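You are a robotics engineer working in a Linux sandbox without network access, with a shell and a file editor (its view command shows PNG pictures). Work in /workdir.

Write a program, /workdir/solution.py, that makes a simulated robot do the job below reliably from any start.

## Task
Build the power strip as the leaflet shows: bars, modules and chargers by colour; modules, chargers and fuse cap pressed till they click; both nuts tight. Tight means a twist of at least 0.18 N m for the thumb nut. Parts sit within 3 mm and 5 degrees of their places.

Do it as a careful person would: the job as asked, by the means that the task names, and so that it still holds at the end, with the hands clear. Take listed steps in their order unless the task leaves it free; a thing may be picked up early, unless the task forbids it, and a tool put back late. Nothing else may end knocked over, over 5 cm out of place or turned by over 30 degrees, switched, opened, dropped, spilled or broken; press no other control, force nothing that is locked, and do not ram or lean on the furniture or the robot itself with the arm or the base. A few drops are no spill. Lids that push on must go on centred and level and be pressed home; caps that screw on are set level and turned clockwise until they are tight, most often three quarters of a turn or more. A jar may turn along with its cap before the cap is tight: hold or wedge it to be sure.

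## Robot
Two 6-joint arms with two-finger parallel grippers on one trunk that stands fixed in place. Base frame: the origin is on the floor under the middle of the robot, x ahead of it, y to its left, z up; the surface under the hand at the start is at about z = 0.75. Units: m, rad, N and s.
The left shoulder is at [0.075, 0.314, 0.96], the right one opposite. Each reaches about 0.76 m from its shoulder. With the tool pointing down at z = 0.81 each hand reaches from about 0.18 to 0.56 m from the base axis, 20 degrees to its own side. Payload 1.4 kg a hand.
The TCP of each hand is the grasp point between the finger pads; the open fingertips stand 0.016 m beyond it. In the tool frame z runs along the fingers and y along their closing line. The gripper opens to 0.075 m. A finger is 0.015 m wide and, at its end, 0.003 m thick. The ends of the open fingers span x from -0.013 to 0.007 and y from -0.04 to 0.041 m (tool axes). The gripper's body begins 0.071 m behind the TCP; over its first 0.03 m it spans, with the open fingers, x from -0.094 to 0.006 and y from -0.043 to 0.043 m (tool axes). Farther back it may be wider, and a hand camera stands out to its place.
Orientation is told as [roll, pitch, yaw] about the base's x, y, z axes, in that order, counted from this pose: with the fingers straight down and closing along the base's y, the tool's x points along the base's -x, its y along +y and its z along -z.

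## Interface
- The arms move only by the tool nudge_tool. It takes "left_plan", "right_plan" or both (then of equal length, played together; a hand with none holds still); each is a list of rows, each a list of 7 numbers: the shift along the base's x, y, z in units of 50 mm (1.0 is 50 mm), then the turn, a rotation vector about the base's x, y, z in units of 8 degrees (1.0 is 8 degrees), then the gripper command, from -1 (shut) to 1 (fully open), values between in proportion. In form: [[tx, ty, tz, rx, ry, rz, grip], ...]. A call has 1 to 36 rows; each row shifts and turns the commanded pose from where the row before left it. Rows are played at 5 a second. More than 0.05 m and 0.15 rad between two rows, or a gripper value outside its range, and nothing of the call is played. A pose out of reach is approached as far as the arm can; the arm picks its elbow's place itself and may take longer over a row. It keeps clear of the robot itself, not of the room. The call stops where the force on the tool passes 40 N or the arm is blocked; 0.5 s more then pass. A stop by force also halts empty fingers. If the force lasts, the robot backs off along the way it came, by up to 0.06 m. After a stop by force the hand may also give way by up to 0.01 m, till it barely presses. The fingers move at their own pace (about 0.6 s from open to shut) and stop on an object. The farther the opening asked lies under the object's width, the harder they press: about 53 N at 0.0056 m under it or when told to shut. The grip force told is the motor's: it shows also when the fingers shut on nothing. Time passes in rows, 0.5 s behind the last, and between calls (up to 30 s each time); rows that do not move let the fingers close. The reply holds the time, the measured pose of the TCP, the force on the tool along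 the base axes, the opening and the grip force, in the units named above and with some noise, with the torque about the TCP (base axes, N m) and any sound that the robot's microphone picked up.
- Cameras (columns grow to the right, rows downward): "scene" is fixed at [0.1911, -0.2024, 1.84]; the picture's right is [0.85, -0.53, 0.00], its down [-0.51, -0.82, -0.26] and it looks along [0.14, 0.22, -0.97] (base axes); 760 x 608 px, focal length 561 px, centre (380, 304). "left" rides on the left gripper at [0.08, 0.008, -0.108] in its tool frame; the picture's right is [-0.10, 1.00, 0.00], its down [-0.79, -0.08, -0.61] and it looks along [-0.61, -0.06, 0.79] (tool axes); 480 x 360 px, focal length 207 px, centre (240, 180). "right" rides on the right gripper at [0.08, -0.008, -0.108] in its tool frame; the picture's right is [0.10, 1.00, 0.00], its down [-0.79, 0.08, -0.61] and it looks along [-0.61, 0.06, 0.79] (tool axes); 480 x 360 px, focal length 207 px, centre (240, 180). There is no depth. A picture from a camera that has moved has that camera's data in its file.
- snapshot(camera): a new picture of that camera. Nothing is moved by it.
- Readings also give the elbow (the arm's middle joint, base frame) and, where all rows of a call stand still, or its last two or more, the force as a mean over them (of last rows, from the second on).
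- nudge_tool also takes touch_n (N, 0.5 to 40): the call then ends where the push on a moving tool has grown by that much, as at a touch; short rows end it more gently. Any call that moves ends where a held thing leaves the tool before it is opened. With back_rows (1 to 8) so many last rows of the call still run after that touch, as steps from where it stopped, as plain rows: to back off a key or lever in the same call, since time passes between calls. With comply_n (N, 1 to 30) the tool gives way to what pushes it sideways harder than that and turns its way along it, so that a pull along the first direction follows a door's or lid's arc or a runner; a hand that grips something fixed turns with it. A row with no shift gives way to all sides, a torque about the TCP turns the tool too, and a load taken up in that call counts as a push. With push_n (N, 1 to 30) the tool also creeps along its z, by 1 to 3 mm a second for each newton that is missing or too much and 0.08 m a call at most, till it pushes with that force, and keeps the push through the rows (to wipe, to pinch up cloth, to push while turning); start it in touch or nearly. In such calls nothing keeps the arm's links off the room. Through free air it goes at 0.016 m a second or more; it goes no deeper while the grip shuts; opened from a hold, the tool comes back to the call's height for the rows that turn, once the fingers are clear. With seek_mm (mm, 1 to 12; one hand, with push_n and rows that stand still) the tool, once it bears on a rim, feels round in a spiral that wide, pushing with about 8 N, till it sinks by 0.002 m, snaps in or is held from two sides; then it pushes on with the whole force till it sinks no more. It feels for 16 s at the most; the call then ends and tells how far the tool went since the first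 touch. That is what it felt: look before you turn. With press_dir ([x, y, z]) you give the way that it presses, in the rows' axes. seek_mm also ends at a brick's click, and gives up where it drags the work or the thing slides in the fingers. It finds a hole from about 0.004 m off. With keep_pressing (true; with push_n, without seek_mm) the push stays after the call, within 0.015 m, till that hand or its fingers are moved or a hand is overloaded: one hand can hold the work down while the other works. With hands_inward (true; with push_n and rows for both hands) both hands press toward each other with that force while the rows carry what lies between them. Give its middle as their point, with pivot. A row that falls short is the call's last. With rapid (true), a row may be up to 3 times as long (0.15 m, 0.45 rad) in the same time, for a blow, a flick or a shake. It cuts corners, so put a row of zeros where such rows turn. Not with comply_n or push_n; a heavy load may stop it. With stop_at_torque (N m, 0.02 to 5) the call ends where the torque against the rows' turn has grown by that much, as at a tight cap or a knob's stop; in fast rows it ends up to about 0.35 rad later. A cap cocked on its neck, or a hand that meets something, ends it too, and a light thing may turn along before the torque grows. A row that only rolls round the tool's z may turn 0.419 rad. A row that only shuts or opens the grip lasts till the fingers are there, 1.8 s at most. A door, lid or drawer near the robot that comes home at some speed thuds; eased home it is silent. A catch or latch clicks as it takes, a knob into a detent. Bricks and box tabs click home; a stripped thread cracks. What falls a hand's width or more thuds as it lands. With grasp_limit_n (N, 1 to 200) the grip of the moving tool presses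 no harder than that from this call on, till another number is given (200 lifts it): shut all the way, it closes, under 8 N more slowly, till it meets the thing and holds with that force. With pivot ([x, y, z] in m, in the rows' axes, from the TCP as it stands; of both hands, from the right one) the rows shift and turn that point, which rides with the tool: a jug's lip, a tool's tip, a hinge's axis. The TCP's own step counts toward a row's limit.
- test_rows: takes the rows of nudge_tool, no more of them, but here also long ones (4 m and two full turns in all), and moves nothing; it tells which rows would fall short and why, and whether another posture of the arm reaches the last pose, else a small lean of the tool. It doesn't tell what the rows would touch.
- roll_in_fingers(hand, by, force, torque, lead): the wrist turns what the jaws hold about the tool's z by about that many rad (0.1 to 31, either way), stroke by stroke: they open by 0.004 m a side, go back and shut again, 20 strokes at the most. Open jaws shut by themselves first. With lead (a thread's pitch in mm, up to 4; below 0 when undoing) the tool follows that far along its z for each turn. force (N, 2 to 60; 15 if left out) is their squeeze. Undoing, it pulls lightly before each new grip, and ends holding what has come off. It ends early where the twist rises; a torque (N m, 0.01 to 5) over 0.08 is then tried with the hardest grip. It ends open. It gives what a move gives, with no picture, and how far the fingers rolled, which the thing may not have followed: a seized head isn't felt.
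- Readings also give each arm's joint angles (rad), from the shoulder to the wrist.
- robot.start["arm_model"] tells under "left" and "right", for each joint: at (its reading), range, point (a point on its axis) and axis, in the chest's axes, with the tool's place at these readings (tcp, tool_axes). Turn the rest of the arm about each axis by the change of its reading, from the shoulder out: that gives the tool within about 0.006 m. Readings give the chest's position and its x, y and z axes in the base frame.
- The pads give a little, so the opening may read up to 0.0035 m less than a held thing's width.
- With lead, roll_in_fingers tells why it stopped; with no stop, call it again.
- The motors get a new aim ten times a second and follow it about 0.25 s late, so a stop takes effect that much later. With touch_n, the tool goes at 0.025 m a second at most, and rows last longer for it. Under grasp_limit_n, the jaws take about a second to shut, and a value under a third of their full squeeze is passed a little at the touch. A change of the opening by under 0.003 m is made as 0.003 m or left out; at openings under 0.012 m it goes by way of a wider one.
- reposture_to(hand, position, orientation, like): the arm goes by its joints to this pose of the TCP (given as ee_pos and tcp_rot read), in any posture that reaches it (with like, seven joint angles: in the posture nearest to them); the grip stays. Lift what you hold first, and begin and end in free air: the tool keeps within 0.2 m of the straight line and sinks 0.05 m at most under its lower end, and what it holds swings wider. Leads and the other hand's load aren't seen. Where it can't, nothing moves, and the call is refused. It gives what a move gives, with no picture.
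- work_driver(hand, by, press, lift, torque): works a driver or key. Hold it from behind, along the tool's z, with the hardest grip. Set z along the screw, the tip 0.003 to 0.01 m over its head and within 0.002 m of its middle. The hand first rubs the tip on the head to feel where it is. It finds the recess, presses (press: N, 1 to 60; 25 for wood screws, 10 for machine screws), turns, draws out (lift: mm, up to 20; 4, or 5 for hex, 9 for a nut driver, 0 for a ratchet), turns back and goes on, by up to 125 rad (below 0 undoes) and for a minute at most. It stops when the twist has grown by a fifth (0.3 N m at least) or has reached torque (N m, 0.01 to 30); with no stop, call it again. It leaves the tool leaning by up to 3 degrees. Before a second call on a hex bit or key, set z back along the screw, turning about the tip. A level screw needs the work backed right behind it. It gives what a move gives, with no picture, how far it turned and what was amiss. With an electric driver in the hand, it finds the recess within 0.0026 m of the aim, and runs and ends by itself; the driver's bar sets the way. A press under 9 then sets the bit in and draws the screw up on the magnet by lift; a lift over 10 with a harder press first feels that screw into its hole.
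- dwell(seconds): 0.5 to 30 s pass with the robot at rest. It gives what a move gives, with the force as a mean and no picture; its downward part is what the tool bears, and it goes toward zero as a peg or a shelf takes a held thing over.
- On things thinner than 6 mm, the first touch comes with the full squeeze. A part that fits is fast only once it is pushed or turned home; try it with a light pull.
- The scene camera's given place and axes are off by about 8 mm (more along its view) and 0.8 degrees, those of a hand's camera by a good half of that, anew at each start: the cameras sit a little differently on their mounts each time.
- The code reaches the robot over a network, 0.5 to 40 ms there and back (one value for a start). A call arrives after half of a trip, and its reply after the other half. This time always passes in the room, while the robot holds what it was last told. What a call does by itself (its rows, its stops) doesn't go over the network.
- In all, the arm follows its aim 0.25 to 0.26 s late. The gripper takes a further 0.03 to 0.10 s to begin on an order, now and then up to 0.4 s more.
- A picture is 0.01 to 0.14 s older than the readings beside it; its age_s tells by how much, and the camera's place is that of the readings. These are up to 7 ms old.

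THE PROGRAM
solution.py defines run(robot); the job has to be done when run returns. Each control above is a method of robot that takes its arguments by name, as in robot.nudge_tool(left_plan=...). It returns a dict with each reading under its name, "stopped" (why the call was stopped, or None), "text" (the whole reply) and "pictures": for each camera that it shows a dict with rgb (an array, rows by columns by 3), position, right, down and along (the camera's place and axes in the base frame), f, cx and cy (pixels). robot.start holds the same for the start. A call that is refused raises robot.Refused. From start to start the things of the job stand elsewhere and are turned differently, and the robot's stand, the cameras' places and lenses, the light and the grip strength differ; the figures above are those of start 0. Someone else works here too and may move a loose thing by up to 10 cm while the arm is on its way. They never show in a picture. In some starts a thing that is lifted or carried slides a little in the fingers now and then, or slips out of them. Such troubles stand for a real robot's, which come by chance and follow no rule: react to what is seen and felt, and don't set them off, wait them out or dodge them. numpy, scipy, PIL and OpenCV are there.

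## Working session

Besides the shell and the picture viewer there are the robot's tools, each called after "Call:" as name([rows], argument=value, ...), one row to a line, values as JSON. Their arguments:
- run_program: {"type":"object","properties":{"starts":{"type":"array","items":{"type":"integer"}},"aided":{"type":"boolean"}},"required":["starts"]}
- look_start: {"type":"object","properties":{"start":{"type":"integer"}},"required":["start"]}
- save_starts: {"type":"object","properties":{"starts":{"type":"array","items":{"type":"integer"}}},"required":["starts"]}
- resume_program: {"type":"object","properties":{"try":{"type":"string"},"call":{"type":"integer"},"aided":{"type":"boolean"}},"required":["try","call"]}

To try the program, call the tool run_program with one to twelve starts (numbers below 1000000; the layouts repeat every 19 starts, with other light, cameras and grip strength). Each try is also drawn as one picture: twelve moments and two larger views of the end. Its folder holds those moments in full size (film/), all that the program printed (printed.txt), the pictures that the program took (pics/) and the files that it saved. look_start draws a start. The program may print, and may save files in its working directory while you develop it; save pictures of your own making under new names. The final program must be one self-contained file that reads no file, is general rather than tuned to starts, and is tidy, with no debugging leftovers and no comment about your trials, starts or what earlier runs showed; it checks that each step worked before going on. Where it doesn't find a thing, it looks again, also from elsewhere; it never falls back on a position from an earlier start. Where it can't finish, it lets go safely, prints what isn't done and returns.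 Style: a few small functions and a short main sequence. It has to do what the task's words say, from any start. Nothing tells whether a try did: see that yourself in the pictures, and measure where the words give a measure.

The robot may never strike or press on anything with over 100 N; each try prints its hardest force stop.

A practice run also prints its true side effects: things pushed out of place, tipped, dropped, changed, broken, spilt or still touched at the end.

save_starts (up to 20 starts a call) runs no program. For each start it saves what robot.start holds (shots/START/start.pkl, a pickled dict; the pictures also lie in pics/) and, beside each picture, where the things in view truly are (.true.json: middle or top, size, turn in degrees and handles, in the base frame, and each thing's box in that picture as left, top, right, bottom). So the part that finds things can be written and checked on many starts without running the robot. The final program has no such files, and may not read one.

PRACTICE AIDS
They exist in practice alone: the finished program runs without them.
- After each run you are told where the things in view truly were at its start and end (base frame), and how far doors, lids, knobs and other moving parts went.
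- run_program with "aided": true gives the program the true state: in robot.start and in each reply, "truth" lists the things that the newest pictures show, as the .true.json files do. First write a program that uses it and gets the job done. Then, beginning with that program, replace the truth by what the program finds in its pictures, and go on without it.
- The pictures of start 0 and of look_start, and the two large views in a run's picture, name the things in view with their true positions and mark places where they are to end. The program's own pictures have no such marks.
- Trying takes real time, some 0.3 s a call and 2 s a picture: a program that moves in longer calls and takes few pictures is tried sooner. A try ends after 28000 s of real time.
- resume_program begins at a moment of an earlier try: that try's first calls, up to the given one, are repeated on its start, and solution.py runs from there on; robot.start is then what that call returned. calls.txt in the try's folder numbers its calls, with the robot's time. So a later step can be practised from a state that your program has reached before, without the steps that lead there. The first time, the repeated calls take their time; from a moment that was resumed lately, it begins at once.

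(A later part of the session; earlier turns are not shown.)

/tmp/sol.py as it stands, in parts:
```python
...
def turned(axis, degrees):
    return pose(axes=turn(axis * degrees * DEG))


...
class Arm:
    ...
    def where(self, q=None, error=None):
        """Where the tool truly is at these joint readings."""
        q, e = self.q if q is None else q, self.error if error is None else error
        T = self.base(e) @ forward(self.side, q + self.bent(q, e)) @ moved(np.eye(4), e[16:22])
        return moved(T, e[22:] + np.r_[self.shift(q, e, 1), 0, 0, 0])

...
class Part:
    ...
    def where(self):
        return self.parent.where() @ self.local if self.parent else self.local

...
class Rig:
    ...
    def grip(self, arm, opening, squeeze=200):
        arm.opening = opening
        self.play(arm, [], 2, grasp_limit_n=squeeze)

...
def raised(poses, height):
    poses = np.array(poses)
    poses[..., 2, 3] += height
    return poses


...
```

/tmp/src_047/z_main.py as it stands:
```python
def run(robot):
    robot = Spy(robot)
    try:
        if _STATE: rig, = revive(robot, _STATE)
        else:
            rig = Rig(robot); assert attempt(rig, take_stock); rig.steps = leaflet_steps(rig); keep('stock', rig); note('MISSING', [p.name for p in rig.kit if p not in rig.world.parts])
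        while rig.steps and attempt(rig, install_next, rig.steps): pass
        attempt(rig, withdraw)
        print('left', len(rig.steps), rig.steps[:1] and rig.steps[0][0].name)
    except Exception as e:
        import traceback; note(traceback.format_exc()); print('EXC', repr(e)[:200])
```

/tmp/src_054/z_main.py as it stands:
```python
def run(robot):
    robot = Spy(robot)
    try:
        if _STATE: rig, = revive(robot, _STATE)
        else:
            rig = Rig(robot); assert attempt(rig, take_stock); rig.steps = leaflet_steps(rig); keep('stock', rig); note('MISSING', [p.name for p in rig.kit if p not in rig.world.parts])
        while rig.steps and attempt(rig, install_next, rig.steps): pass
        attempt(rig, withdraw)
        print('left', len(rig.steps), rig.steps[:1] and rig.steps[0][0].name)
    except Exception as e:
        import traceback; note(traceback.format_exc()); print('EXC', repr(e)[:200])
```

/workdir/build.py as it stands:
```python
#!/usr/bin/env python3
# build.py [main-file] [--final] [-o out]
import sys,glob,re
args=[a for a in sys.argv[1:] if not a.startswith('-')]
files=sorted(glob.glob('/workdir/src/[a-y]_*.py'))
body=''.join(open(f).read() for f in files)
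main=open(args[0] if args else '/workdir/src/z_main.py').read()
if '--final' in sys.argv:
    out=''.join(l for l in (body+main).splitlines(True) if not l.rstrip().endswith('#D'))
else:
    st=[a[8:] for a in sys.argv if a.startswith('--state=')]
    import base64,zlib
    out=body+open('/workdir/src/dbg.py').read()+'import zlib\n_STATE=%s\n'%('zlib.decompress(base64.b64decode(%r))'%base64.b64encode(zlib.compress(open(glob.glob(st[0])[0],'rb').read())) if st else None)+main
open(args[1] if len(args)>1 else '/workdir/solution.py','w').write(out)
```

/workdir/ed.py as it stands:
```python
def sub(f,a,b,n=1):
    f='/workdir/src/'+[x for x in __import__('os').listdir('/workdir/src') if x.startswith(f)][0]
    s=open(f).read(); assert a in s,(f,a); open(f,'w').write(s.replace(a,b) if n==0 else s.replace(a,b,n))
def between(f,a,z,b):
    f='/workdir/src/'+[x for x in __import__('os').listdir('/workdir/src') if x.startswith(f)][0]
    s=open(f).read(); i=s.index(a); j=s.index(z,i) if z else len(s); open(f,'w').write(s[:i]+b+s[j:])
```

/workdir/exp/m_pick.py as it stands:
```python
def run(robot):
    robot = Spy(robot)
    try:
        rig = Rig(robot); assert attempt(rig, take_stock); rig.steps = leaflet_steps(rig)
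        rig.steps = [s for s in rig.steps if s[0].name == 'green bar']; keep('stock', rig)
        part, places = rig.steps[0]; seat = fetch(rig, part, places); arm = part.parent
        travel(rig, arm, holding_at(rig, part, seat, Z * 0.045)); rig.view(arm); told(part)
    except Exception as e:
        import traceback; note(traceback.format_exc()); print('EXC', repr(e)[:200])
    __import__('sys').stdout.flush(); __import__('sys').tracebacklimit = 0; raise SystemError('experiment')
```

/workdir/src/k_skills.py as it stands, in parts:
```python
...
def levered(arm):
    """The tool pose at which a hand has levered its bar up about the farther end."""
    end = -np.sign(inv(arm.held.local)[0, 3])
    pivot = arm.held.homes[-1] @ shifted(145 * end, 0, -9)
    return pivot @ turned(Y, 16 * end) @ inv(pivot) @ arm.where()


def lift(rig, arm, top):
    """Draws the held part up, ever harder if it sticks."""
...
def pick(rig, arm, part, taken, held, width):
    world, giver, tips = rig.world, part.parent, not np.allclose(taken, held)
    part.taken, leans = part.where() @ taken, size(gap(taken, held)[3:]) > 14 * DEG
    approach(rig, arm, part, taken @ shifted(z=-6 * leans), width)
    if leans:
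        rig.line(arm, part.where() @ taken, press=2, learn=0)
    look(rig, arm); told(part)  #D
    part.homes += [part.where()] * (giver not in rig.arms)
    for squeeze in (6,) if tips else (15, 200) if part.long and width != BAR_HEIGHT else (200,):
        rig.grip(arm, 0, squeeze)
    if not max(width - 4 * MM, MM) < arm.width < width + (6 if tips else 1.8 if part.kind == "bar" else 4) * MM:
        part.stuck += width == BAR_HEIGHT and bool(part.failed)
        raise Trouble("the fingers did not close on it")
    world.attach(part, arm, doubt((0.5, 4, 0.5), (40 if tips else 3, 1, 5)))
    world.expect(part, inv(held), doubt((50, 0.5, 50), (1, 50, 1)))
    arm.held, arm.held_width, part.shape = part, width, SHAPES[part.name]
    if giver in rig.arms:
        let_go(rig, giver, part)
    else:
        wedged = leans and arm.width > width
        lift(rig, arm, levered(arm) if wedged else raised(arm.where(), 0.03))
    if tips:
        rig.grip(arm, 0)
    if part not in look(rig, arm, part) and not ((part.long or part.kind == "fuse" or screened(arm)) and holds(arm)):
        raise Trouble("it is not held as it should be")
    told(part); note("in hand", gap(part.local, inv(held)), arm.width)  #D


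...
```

Call:
run_program(starts=[153,195,214,24,43], aided=true)

```text
start 153: the program crashed; ended at 132 s after 63 calls; force stops 0; side effects: rail bar green is still touched; picture: runs/059_start153/film.png
truly, at the start (base frame, m): strip chassis middle [0.538, -0.029, 0.784], turned -87.0 degrees; brown bus bar middle [0.646, 0.162, 0.761], turned -87.0 degrees; green bus bar middle [0.679, 0.164, 0.761], turned -87.0 degrees; blue bus bar middle [0.613, 0.16, 0.761], turned -87.0 degrees; module deck middle [0.669, -0.192, 0.766], turned -91.0 degrees; face plate middle [0.398, -0.034, 0.764], turned -84.0 degrees; end block middle [0.415, -0.278, 0.76], turned 153.0 degrees; end block middle [0.659, -0.435, 0.76], turned -161.0 degrees; cartridge fuse middle [0.548, 0.307, 0.769], turned -87.0 degrees; fuse module middle [0.436, 0.306, 0.766], turned -79.0 degrees; lamp module middle [0.477, 0.236, 0.765], turned -167.0 degrees; white socket module middle [0.453, 0.374, 0.764], turned -83.0 degrees; red socket module middle [0.546, 0.254, 0.764], turned -78.0 degrees; blue socket module middle [0.385, 0.213, 0.764], turned -64.0 degrees; usb module middle [0.531, 0.388, 0.764], turned -131.0 degrees; thumb nut middle [0.573, -0.317, 0.758], turned -107.0 degrees
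truly, at the end (base frame, m): strip chassis middle [0.538, -0.029, 0.784], turned -87.0 degrees; brown bus bar middle [0.646, 0.162, 0.761], turned -87.0 degrees; green bus bar middle [0.533, -0.026, 0.803], turned -87.0 degrees; blue bus bar middle [0.613, 0.16, 0.761], turned -87.0 degrees; module deck middle [0.669, -0.192, 0.766], turned -91.0 degrees; face plate middle [0.398, -0.034, 0.764], turned -84.0 degrees; end block middle [0.415, -0.278, 0.76], turned 153.0 degrees; end block middle [0.659, -0.435, 0.76], turned -161.0 degrees; fuse module middle [0.436, 0.306, 0.766], turned -79.0 degrees; lamp module middle [0.477, 0.236, 0.765], turned -167.0 degrees; white socket module middle [0.453, 0.374, 0.764], turned -83.0 degrees; blue socket module middle [0.385, 0.213, 0.764], turned -64.0 degrees; usb module middle [0.531, 0.388, 0.764], turned -131.0 degrees; thumb nut middle [0.573, -0.317, 0.758], turned -107.0 degrees; thumb nut middle [0.462, -0.516, 0.758], turned -116.0 degrees; fuse cap middle [0.713, 0.409, 0.762], turned -153.0 degrees
SystemError: experiment

start 195: the program crashed; ended at 128 s after 59 calls; force stops 0; side effects: none; picture: runs/059_start195/film.png
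truly, at the start (base frame, m): strip chassis middle [0.538, -0.079, 0.784], turned -87.0 degrees; brown bus bar middle [0.646, 0.112, 0.761], turned -87.0 degrees; green bus bar middle [0.679, 0.114, 0.761], turned -87.0 degrees; blue bus bar middle [0.613, 0.11, 0.761], turned -87.0 degrees; module deck middle [0.673, -0.248, 0.766], turned -88.0 degrees; face plate middle [0.423, -0.085, 0.764], turned -87.0 degrees; end block middle [0.402, -0.357, 0.76], turned -92.0 degrees; end block middle [0.398, -0.433, 0.76], turned 42.0 degrees; cartridge fuse middle [0.548, 0.257, 0.769], turned -87.0 degrees; fuse module middle [0.496, 0.29, 0.766], turned -111.0 degrees; lamp module middle [0.473, 0.183, 0.765], turned -71.0 degrees; white socket module middle [0.397, 0.284, 0.764], turned 43.0 degrees; red socket module middle [0.547, 0.161, 0.764], turned 5.0 degrees; blue socket module middle [0.397, 0.194, 0.764], turned -111.0 degrees; usb module middle [0.4, 0.362, 0.764], turned -99.0 degrees; thumb nut middle [0.663, -0.521, 0.758], turned 106.0 degrees
truly, at the end (base frame, m): strip chassis middle [0.538, -0.079, 0.784], turned -87.0 degrees; brown bus bar middle [0.646, 0.112, 0.761], turned -87.0 degrees; green bus bar middle [0.679, 0.113, 0.761], turned -87.0 degrees; blue bus bar middle [0.613, 0.11, 0.761], turned -87.0 degrees; module deck middle [0.673, -0.248, 0.766], turned -88.0 degrees; face plate middle [0.423, -0.085, 0.764], turned -87.0 degrees; end block middle [0.402, -0.357, 0.76], turned -92.0 degrees; end block middle [0.398, -0.433, 0.76], turned 42.0 degrees; fuse module middle [0.496, 0.29, 0.766], turned -111.0 degrees; lamp module middle [0.473, 0.183, 0.765], turned -71.0 degrees; white socket module middle [0.397, 0.284,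 0.764], turned 43.0 degrees; red socket module middle [0.547, 0.161, 0.764], turned 5.0 degrees; blue socket module middle [0.397, 0.194, 0.764], turned -111.0 degrees; usb module middle [0.4, 0.362, 0.764], turned -99.0 degrees; thumb nut middle [0.663, -0.521, 0.758], turned 106.0 degrees; thumb nut middle [0.438, -0.555, 0.758], turned 76.0 degrees
EXC Trouble('the arm was stopped')
SystemError: experiment

start 214: the program crashed; ended at 127 s after 58 calls; force stops 0; side effects: none; picture: runs/059_start214/film.png
truly, at the start (base frame, m): strip chassis middle [0.538, -0.079, 0.784], turned -87.0 degrees; brown bus bar middle [0.646, 0.112, 0.761], turned -87.0 degrees; green bus bar middle [0.679, 0.114, 0.761], turned -87.0 degrees; blue bus bar middle [0.613, 0.11, 0.761], turned -87.0 degrees; module deck middle [0.673, -0.248, 0.766], turned -88.0 degrees; face plate middle [0.423, -0.085, 0.764], turned -87.0 degrees; end block middle [0.402, -0.357, 0.76], turned -92.0 degrees; end block middle [0.398, -0.433, 0.76], turned 42.0 degrees; fuse module middle [0.496, 0.29, 0.766], turned -111.0 degrees; lamp module middle [0.473, 0.183, 0.765], turned -71.0 degrees; white socket module middle [0.397, 0.284, 0.764], turned 43.0 degrees; red socket module middle [0.547, 0.161, 0.764], turned 5.0 degrees; blue socket module middle [0.397, 0.194, 0.764], turned -111.0 degrees; usb module middle [0.4, 0.362, 0.764], turned -99.0 degrees; thumb nut middle [0.663, -0.521, 0.758], turned 106.0 degrees; thumb nut middle [0.438, -0.555, 0.758], turned 76.0 degrees
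truly, at the end (base frame, m): strip chassis middle [0.538, -0.079, 0.784], turned -87.0 degrees; brown bus bar middle [0.646, 0.112, 0.761], turned -87.0 degrees; green bus bar middle [0.68, 0.112, 0.765], turned -88.0 degrees; blue bus bar middle [0.613, 0.11, 0.761], turned -87.0 degrees; module deck middle [0.673, -0.248, 0.766], turned -88.0 degrees; face plate middle [0.423, -0.085, 0.764], turned -87.0 degrees; end block middle [0.402, -0.357, 0.76], turned -92.0 degrees; end block middle [0.398, -0.433, 0.76], turned 42.0 degrees; fuse module middle [0.496, 0.29, 0.766], turned -111.0 degrees; lamp module middle [0.473, 0.183, 0.765], turned -71.0 degrees; white socket module middle [0.397, 0.284, 0.764], turned 43.0 degrees; red socket module middle [0.547, 0.161, 0.764], turned 5.0 degrees; blue socket module middle [0.397, 0.194, 0.764], turned -111.0 degrees; usb module middle [0.4, 0.362, 0.764], turned -99.0 degrees; thumb nut middle [0.663, -0.521, 0.758], turned 106.0 degrees; thumb nut middle [0.438, -0.555, 0.758], turned 76.0 degrees
EXC Trouble('the arm was stopped')
SystemError: experiment

start 24: the program crashed; ended at 131 s after 60 calls; force stops 0; side effects: none; picture: runs/059_start24/film.png
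truly, at the start (base frame, m): strip chassis middle [0.538, -0.079, 0.784], turned -87.0 degrees; brown bus bar middle [0.646, 0.112, 0.761], turned -87.0 degrees; green bus bar middle [0.679, 0.114, 0.761], turned -87.0 degrees; blue bus bar middle [0.613, 0.11, 0.761], turned -87.0 degrees; module deck middle [0.673, -0.248, 0.766], turned -88.0 degrees; face plate middle [0.423, -0.085, 0.764], turned -87.0 degrees; end block middle [0.402, -0.357, 0.76], turned -92.0 degrees; end block middle [0.398, -0.433, 0.76], turned 42.0 degrees; fuse module middle [0.496, 0.29, 0.766], turned -111.0 degrees; lamp module middle [0.473, 0.183, 0.765], turned -71.0 degrees; white socket module middle [0.397, 0.284, 0.764], turned 43.0 degrees; red socket module middle [0.547, 0.161, 0.764], turned 5.0 degrees; blue socket module middle [0.397, 0.194, 0.764], turned -111.0 degrees; usb module middle [0.4, 0.362, 0.764], turned -99.0 degrees; thumb nut middle [0.663, -0.521, 0.758], turned 106.0 degrees; thumb nut middle [0.438, -0.555, 0.758], turned 76.0 degrees
truly, at the end (base frame, m): strip chassis middle [0.538, -0.079, 0.784], turned -87.0 degrees; brown bus bar middle [0.646, 0.112, 0.761], turned -87.0 degrees; green bus bar middle [0.679, 0.113, 0.761], turned -87.0 degrees; blue bus bar middle [0.613, 0.11, 0.761], turned -87.0 degrees; module deck middle [0.673, -0.248, 0.766], turned -88.0 degrees; face plate middle [0.423, -0.085, 0.764], turned -87.0 degrees; end block middle [0.402, -0.357, 0.76], turned -92.0 degrees; end block middle [0.398, -0.433, 0.76], turned 42.0 degrees; fuse module middle [0.496, 0.29, 0.766], turned -111.0 degrees; lamp module middle [0.473, 0.183, 0.765], turned -71.0 degrees; white socket module middle [0.397, 0.284, 0.764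], turned 43.0 degrees; red socket module middle [0.547, 0.161, 0.764], turned 5.0 degrees; blue socket module middle [0.397, 0.194, 0.764], turned -111.0 degrees; usb module middle [0.4, 0.362, 0.764], turned -99.0 degrees; thumb nut middle [0.663, -0.521, 0.758], turned 106.0 degrees; thumb nut middle [0.438, -0.555, 0.758], turned 76.0 degrees
EXC Trouble('the arm was stopped')
SystemError: experiment

start 43: the program crashed; ended at 129 s after 59 calls; force stops 0; side effects: none; picture: runs/059_start43/film.png
truly, at the start (base frame, m): strip chassis middle [0.538, -0.079, 0.784], turned -87.0 degrees; brown bus bar middle [0.646, 0.112, 0.761], turned -87.0 degrees; green bus bar middle [0.679, 0.114, 0.761], turned -87.0 degrees; blue bus bar middle [0.613, 0.11, 0.761], turned -87.0 degrees; module deck middle [0.673, -0.248, 0.766], turned -88.0 degrees; face plate middle [0.423, -0.085, 0.764], turned -87.0 degrees; end block middle [0.402, -0.357, 0.76], turned -92.0 degrees; end block middle [0.398, -0.433, 0.76], turned 42.0 degrees; cartridge fuse middle [0.548, 0.257, 0.769], turned -87.0 degrees; fuse module middle [0.496, 0.29, 0.766], turned -111.0 degrees; lamp module middle [0.473, 0.183, 0.765], turned -71.0 degrees; white socket module middle [0.397, 0.284, 0.764], turned 43.0 degrees; red socket module middle [0.547, 0.161, 0.764], turned 5.0 degrees; blue socket module middle [0.397, 0.194, 0.764], turned -111.0 degrees; usb module middle [0.4, 0.362, 0.764], turned -99.0 degrees; thumb nut middle [0.663, -0.521, 0.758], turned 106.0 degrees
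truly, at the end (base frame, m): strip chassis middle [0.538, -0.079, 0.784], turned -87.0 degrees; brown bus bar middle [0.646, 0.112, 0.761], turned -87.0 degrees; green bus bar middle [0.681, 0.113, 0.765], turned -88.0 degrees; blue bus bar middle [0.613, 0.11, 0.761], turned -87.0 degrees; module deck middle [0.673, -0.248, 0.766], turned -88.0 degrees; face plate middle [0.423, -0.085, 0.764], turned -87.0 degrees; end block middle [0.402, -0.357, 0.76], turned -92.0 degrees; end block middle [0.398, -0.433, 0.76], turned 42.0 degrees; fuse module middle [0.496, 0.29, 0.766], turned -111.0 degrees; lamp module middle [0.473, 0.183, 0.765], turned -71.0 degrees; white socket module middle [0.397, 0.284, 0.764], turned 43.0 degrees; red socket module middle [0.547, 0.161, 0.764], turned 5.0 degrees; blue socket module middle [0.397, 0.194, 0.764], turned -111.0 degrees; usb module middle [0.4, 0.362, 0.764], turned -99.0 degrees; thumb nut middle [0.663, -0.521, 0.758], turned 106.0 degrees; thumb nut middle [0.438, -0.555, 0.758], turned 76.0 degrees
EXC Trouble('the arm was stopped')
SystemError: experiment
```

```bash
cd /workdir && ./gl 059
```

```text
== runs/059_start153
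#57 124.1 l 2 {G: 6} at [673.7 238.7 771.5] lag [-6.3 0.6 -17.6] F [0.1 0.7 4.2] w 4.7
#58 127.0 l 12 at [663.1 227.1 825.6] lag [3.1 -2.3 5.4] F [1.3 0.7 -1.1] w 2.9
 TRUE green bar est [670.9 162.1 795.2] 93.6 true {[0.669, 0.159, 0.796], 'yaw': -88.0, 'tilt': 24, [0.753, 0.839]}
#60 128.0 l 2 {G: 200} at [663.2 227.8 826.9] lag [4.4 -2.5 6.2] F [1.2 0.1 -0.9] w 2.1
 TRUE green bar est [670.7 163.8 796.1] 92.5 true {[0.668, 0.159, 0.796], 'yaw': -88.0, 'tilt': 24, [0.753, 0.84]}
in hand [-0.9 -0.4 3. 0.5 -0.9 0.1] 0.0021
#62 132.4 l 18 at [531.5 47.3 816.6] lag [2.9 -4.1 3.6] F [-0.8 0. -0.6] w 2.1
 TRUE green bar est [534.9 -22.6 802.5] 92.9 true {[0.533, -0.026, 0.803], 'yaw': -87.0, 'tilt': 1, [0.792, 0.813]}
== runs/059_start195
#57 124.4 l 2 {G: 6} at [673.6 181.4 770.3] lag [-5.7 1.2 -19.7] F [-2.3 1. 4. ] w 6.9
#59 126.6 l 12 at [675.3 174.1 803. ] lag [0.3 -0.2 0.6] F [0.1 0.1 -0.1] w 0.0 stopped in row 7 (left hand): the held thing left 
<run_path>.Trouble: the arm was stopped

== runs/059_start214
#56 123.5 l 2 {G: 6} at [674.9 184. 770.2] lag [-6.7 0.2 -20.3] F [-3.4 1. 4.6] w 5.5
#58 126.2 l 12 at [675.2 172.5 820.5] lag [0.7 -0.1 1.2] F [0. 0. -0.2] w 0.0 stopped in row 9 (left hand): the held thing left th
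<run_path>.Trouble: the arm was stopped

== runs/059_start24
#58 127.8 l 2 {G: 6} at [676. 183.5 770.3] lag [-4.8 2.8 -18.5] F [-3. 0.8 4.2] w 5.7
#60 130.3 l 12 at [675.2 176.2 811. ] lag [0.6 0.1 1.1] F [-1. -0. -0.2] w 0.0 stopped in row 8 (left hand): the held thing left t
<run_path>.Trouble: the arm was stopped

== runs/059_start43
#57 125.2 l 2 {G: 6} at [673.5 182.9 769.7] lag [-3.2 1.1 -18.9] F [-4.7 0.9 3.4] w 6.8
#59 128.0 l 12 at [675.1 174.7 820.3] lag [-0. 0.2 -0.1] F [0.3 -0.2 0. ] w 0.0 stopped in row 10 (left hand): the held thing left
<run_path>.Trouble: the arm was stopped
```

```bash
cd /workdir && export OMP_NUM_THREADS=1; python3 - <<'E'
from ed import *
sub('k','turned(Y, 16 * end)','turned(Y, 9 * end)')
sub('k','''    else:
        wedged = leans and arm.width > width
        lift(rig, arm, levered(arm) if wedged else raised(arm.where(), 0.03))
''','''    elif leans and arm.width > width:
        lift(rig, arm, levered(arm))
        rig.grip(arm, 0)
        lift(rig, arm, levered(arm))
    else:
        lift(rig, arm, raised(arm.where(), 0.03))
''')
E
python3 build.py exp/m_pick.py
```

```text
(no output)
```

Call:
run_program(starts=[195,214,24,43], aided=true)

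```text
start 195: the program crashed; ended at 128 s after 59 calls; force stops 0; side effects: none; picture: runs/060_start195/film.png
truly, at the start (base frame, m): strip chassis middle [0.538, -0.079, 0.784], turned -87.0 degrees; brown bus bar middle [0.646, 0.112, 0.761], turned -87.0 degrees; green bus bar middle [0.679, 0.114, 0.761], turned -87.0 degrees; blue bus bar middle [0.613, 0.11, 0.761], turned -87.0 degrees; module deck middle [0.673, -0.248, 0.766], turned -88.0 degrees; face plate middle [0.423, -0.085, 0.764], turned -87.0 degrees; end block middle [0.402, -0.357, 0.76], turned -92.0 degrees; end block middle [0.398, -0.433, 0.76], turned 42.0 degrees; cartridge fuse middle [0.548, 0.257, 0.769], turned -87.0 degrees; fuse module middle [0.496, 0.29, 0.766], turned -111.0 degrees; lamp module middle [0.473, 0.183, 0.765], turned -71.0 degrees; white socket module middle [0.397, 0.284, 0.764], turned 43.0 degrees; red socket module middle [0.547, 0.161, 0.764], turned 5.0 degrees; blue socket module middle [0.397, 0.194, 0.764], turned -111.0 degrees; usb module middle [0.4, 0.362, 0.764], turned -99.0 degrees; thumb nut middle [0.663, -0.521, 0.758], turned 106.0 degrees
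truly, at the end (base frame, m): strip chassis middle [0.538, -0.079, 0.784], turned -87.0 degrees; brown bus bar middle [0.646, 0.112, 0.761], turned -87.0 degrees; green bus bar middle [0.679, 0.113, 0.761], turned -87.0 degrees; blue bus bar middle [0.613, 0.11, 0.761], turned -87.0 degrees; module deck middle [0.673, -0.248, 0.766], turned -88.0 degrees; face plate middle [0.423, -0.085, 0.764], turned -87.0 degrees; end block middle [0.402, -0.357, 0.76], turned -92.0 degrees; end block middle [0.398, -0.433, 0.76], turned 42.0 degrees; fuse module middle [0.496, 0.29, 0.766], turned -111.0 degrees; lamp module middle [0.473, 0.183, 0.765], turned -71.0 degrees; white socket module middle [0.397, 0.284, 0.764], turned 43.0 degrees; red socket module middle [0.547, 0.161, 0.764], turned 5.0 degrees; blue socket module middle [0.397, 0.194, 0.764], turned -111.0 degrees; usb module middle [0.4, 0.362, 0.764], turned -99.0 degrees; thumb nut middle [0.663, -0.521, 0.758], turned 106.0 degrees; thumb nut middle [0.438, -0.555, 0.758], turned 76.0 degrees
EXC Trouble('the arm was stopped')
SystemError: experiment

start 214: the program crashed; ended at 130 s after 60 calls; force stops 0; side effects: none; picture: runs/060_start214/film.png
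truly, at the start (base frame, m): strip chassis middle [0.538, -0.079, 0.784], turned -87.0 degrees; brown bus bar middle [0.646, 0.112, 0.761], turned -87.0 degrees; green bus bar middle [0.679, 0.114, 0.761], turned -87.0 degrees; blue bus bar middle [0.613, 0.11, 0.761], turned -87.0 degrees; module deck middle [0.673, -0.248, 0.766], turned -88.0 degrees; face plate middle [0.423, -0.085, 0.764], turned -87.0 degrees; end block middle [0.402, -0.357, 0.76], turned -92.0 degrees; end block middle [0.398, -0.433, 0.76], turned 42.0 degrees; fuse module middle [0.496, 0.29, 0.766], turned -111.0 degrees; lamp module middle [0.473, 0.183, 0.765], turned -71.0 degrees; white socket module middle [0.397, 0.284, 0.764], turned 43.0 degrees; red socket module middle [0.547, 0.161, 0.764], turned 5.0 degrees; blue socket module middle [0.397, 0.194, 0.764], turned -111.0 degrees; usb module middle [0.4, 0.362, 0.764], turned -99.0 degrees; thumb nut middle [0.663, -0.521, 0.758], turned 106.0 degrees; thumb nut middle [0.438, -0.555, 0.758], turned 76.0 degrees
truly, at the end (base frame, m): strip chassis middle [0.538, -0.079, 0.784], turned -87.0 degrees; brown bus bar middle [0.646, 0.112, 0.761], turned -87.0 degrees; green bus bar middle [0.679, 0.113, 0.765], turned -87.0 degrees; blue bus bar middle [0.613, 0.11, 0.761], turned -87.0 degrees; module deck middle [0.673, -0.248, 0.766], turned -88.0 degrees; face plate middle [0.423, -0.085, 0.764], turned -87.0 degrees; end block middle [0.402, -0.357, 0.76], turned -92.0 degrees; end block middle [0.398, -0.433, 0.76], turned 42.0 degrees; fuse module middle [0.496, 0.29, 0.766], turned -111.0 degrees; lamp module middle [0.473, 0.183, 0.765], turned -71.0 degrees; white socket module middle [0.397, 0.284, 0.764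], turned 43.0 degrees; red socket module middle [0.547, 0.161, 0.764], turned 5.0 degrees; blue socket module middle [0.397, 0.194, 0.764], turned -111.0 degrees; usb module middle [0.4, 0.362, 0.764], turned -99.0 degrees; thumb nut middle [0.663, -0.521, 0.758], turned 106.0 degrees; thumb nut middle [0.438, -0.555, 0.758], turned 76.0 degrees
EXC Trouble('the arm was stopped')
SystemError: experiment

start 24: the program crashed; ended at 131 s after 61 calls; force stops 0; side effects: none; picture: runs/060_start24/film.png
truly, at the start (base frame, m): strip chassis middle [0.538, -0.079, 0.784], turned -87.0 degrees; brown bus bar middle [0.646, 0.112, 0.761], turned -87.0 degrees; green bus bar middle [0.679, 0.114, 0.761], turned -87.0 degrees; blue bus bar middle [0.613, 0.11, 0.761], turned -87.0 degrees; module deck middle [0.673, -0.248, 0.766], turned -88.0 degrees; face plate middle [0.423, -0.085, 0.764], turned -87.0 degrees; end block middle [0.402, -0.357, 0.76], turned -92.0 degrees; end block middle [0.398, -0.433, 0.76], turned 42.0 degrees; fuse module middle [0.496, 0.29, 0.766], turned -111.0 degrees; lamp module middle [0.473, 0.183, 0.765], turned -71.0 degrees; white socket module middle [0.397, 0.284, 0.764], turned 43.0 degrees; red socket module middle [0.547, 0.161, 0.764], turned 5.0 degrees; blue socket module middle [0.397, 0.194, 0.764], turned -111.0 degrees; usb module middle [0.4, 0.362, 0.764], turned -99.0 degrees; thumb nut middle [0.663, -0.521, 0.758], turned 106.0 degrees; thumb nut middle [0.438, -0.555, 0.758], turned 76.0 degrees
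truly, at the end (base frame, m): strip chassis middle [0.538, -0.079, 0.784], turned -87.0 degrees; brown bus bar middle [0.646, 0.112, 0.761], turned -87.0 degrees; green bus bar middle [0.68, 0.113, 0.765], turned -87.0 degrees; blue bus bar middle [0.613, 0.11, 0.761], turned -87.0 degrees; module deck middle [0.673, -0.248, 0.766], turned -88.0 degrees; face plate middle [0.423, -0.085, 0.764], turned -87.0 degrees; end block middle [0.402, -0.357, 0.76], turned -92.0 degrees; end block middle [0.398, -0.433, 0.76], turned 42.0 degrees; fuse module middle [0.496, 0.29, 0.766], turned -111.0 degrees; lamp module middle [0.473, 0.183, 0.765], turned -71.0 degrees; white socket module middle [0.397, 0.284, 0.764], turned 43.0 degrees; red socket module middle [0.547, 0.161, 0.764], turned 5.0 degrees; blue socket module middle [0.397, 0.194, 0.764], turned -111.0 degrees; usb module middle [0.4, 0.362, 0.764], turned -99.0 degrees; thumb nut middle [0.663, -0.521, 0.758], turned 106.0 degrees; thumb nut middle [0.438, -0.555, 0.758], turned 76.0 degrees
EXC Trouble('the arm was stopped')
SystemError: experiment

start 43: the program crashed; ended at 132 s after 62 calls; force stops 0; side effects: none; picture: runs/060_start43/film.png
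truly, at the start (base frame, m): strip chassis middle [0.538, -0.079, 0.784], turned -87.0 degrees; brown bus bar middle [0.646, 0.112, 0.761], turned -87.0 degrees; green bus bar middle [0.679, 0.114, 0.761], turned -87.0 degrees; blue bus bar middle [0.613, 0.11, 0.761], turned -87.0 degrees; module deck middle [0.673, -0.248, 0.766], turned -88.0 degrees; face plate middle [0.423, -0.085, 0.764], turned -87.0 degrees; end block middle [0.402, -0.357, 0.76], turned -92.0 degrees; end block middle [0.398, -0.433, 0.76], turned 42.0 degrees; cartridge fuse middle [0.548, 0.257, 0.769], turned -87.0 degrees; fuse module middle [0.496, 0.29, 0.766], turned -111.0 degrees; lamp module middle [0.473, 0.183, 0.765], turned -71.0 degrees; white socket module middle [0.397, 0.284, 0.764], turned 43.0 degrees; red socket module middle [0.547, 0.161, 0.764], turned 5.0 degrees; blue socket module middle [0.397, 0.194, 0.764], turned -111.0 degrees; usb module middle [0.4, 0.362, 0.764], turned -99.0 degrees; thumb nut middle [0.663, -0.521, 0.758], turned 106.0 degrees
truly, at the end (base frame, m): strip chassis middle [0.538, -0.079, 0.784], turned -87.0 degrees; brown bus bar middle [0.646, 0.112, 0.761], turned -87.0 degrees; green bus bar middle [0.68, 0.113, 0.765], turned -88.0 degrees; blue bus bar middle [0.613, 0.11, 0.761], turned -87.0 degrees; module deck middle [0.673, -0.248, 0.766], turned -88.0 degrees; face plate middle [0.423, -0.085, 0.764], turned -87.0 degrees; end block middle [0.402, -0.357, 0.76], turned -92.0 degrees; end block middle [0.398, -0.433, 0.76], turned 42.0 degrees; fuse module middle [0.496, 0.29, 0.766], turned -111.0 degrees; lamp module middle [0.473, 0.183, 0.765], turned -71.0 degrees; white socket module middle [0.397, 0.284, 0.764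], turned 43.0 degrees; red socket module middle [0.547, 0.161, 0.764], turned 5.0 degrees; blue socket module middle [0.397, 0.194, 0.764], turned -111.0 degrees; usb module middle [0.4, 0.362, 0.764], turned -99.0 degrees; thumb nut middle [0.663, -0.521, 0.758], turned 106.0 degrees; thumb nut middle [0.438, -0.555, 0.758], turned 76.0 degrees
EXC Trouble('the arm was stopped')
SystemError: experiment
```

```bash
cd /workdir && ./gl 060 40
```

```text
== runs/060_start195
#57 125.4 l 2 {G: 6} at [673.2 182.4 770.4] lag [-6. 0.8 -19.8] F [-3.3 1.2 3.9] w 6.9
#59 127.1 l 7 at [675.6 177.2 804.9] lag [-0.9 0.3 -1.5] F [-0.4 -0.2 0.2] w 0.0 stopped in row 7 (left hand): the held thing left
<run_path>.Trouble: the arm was stopped

== runs/060_start214
#58 126.9 l 2 {G: 6} at [674.9 183.4 770.1] lag [-5.6 1.1 -19. ] F [-1.6 1. 4.5] w 6.5
#60 129.4 l 7 at [675.9 180.1 806.7] lag [0.2 -0. 0.3] F [-0.3 0. -0. ] w 0.0 stopped in row 7 (left hand): the held thing left th
<run_path>.Trouble: the arm was stopped

== runs/060_start24
#59 128.5 l 2 {G: 6} at [675.1 181.5 770.9] lag [-6.7 0.5 -20.5] F [-1.6 1.2 4. ] w 6.3
#61 130.5 l 7 at [674.8 178.2 805.5] lag [-0.8 0.1 -1.3] F [-0.4 -0.1 0.2] w 0.0 stopped in row 7 (left hand): the held thing left
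<run_path>.Trouble: the arm was stopped

== runs/060_start43
#60 128.9 l 2 {G: 6} at [674.3 185.8 769.5] lag [-3.6 -1.2 -17.9] F [-1.4 1.4 4.1] w 6.8
#62 131.1 l 7 at [674.2 181.4 805.2] lag [-1.6 0.3 -2.6] F [0.6 0. 0.4] w 0.0 stopped in row 7 (left hand): the held thing left th
<run_path>.Trouble: the arm was stopped
```

```bash
cd /workdir && wc -l src/*.py && df -h . | tail -1
```

```text
   106 src/a_geo.py
    71 src/b_shape.py
   106 src/c_parts.py
   185 src/d_view.py
    72 src/dbg.py
   147 src/e_arm.py
   164 src/f_world.py
   108 src/g_motion.py
   245 src/h_find.py
   201 src/i_plan.py
   110 src/j_survey.py
   562 src/k_skills.py
    63 src/y_job.py
     9 src/z_final.py
    11 src/z_main.py
  2160 total
/dev/vda        252G   44G   38G  54% /
```

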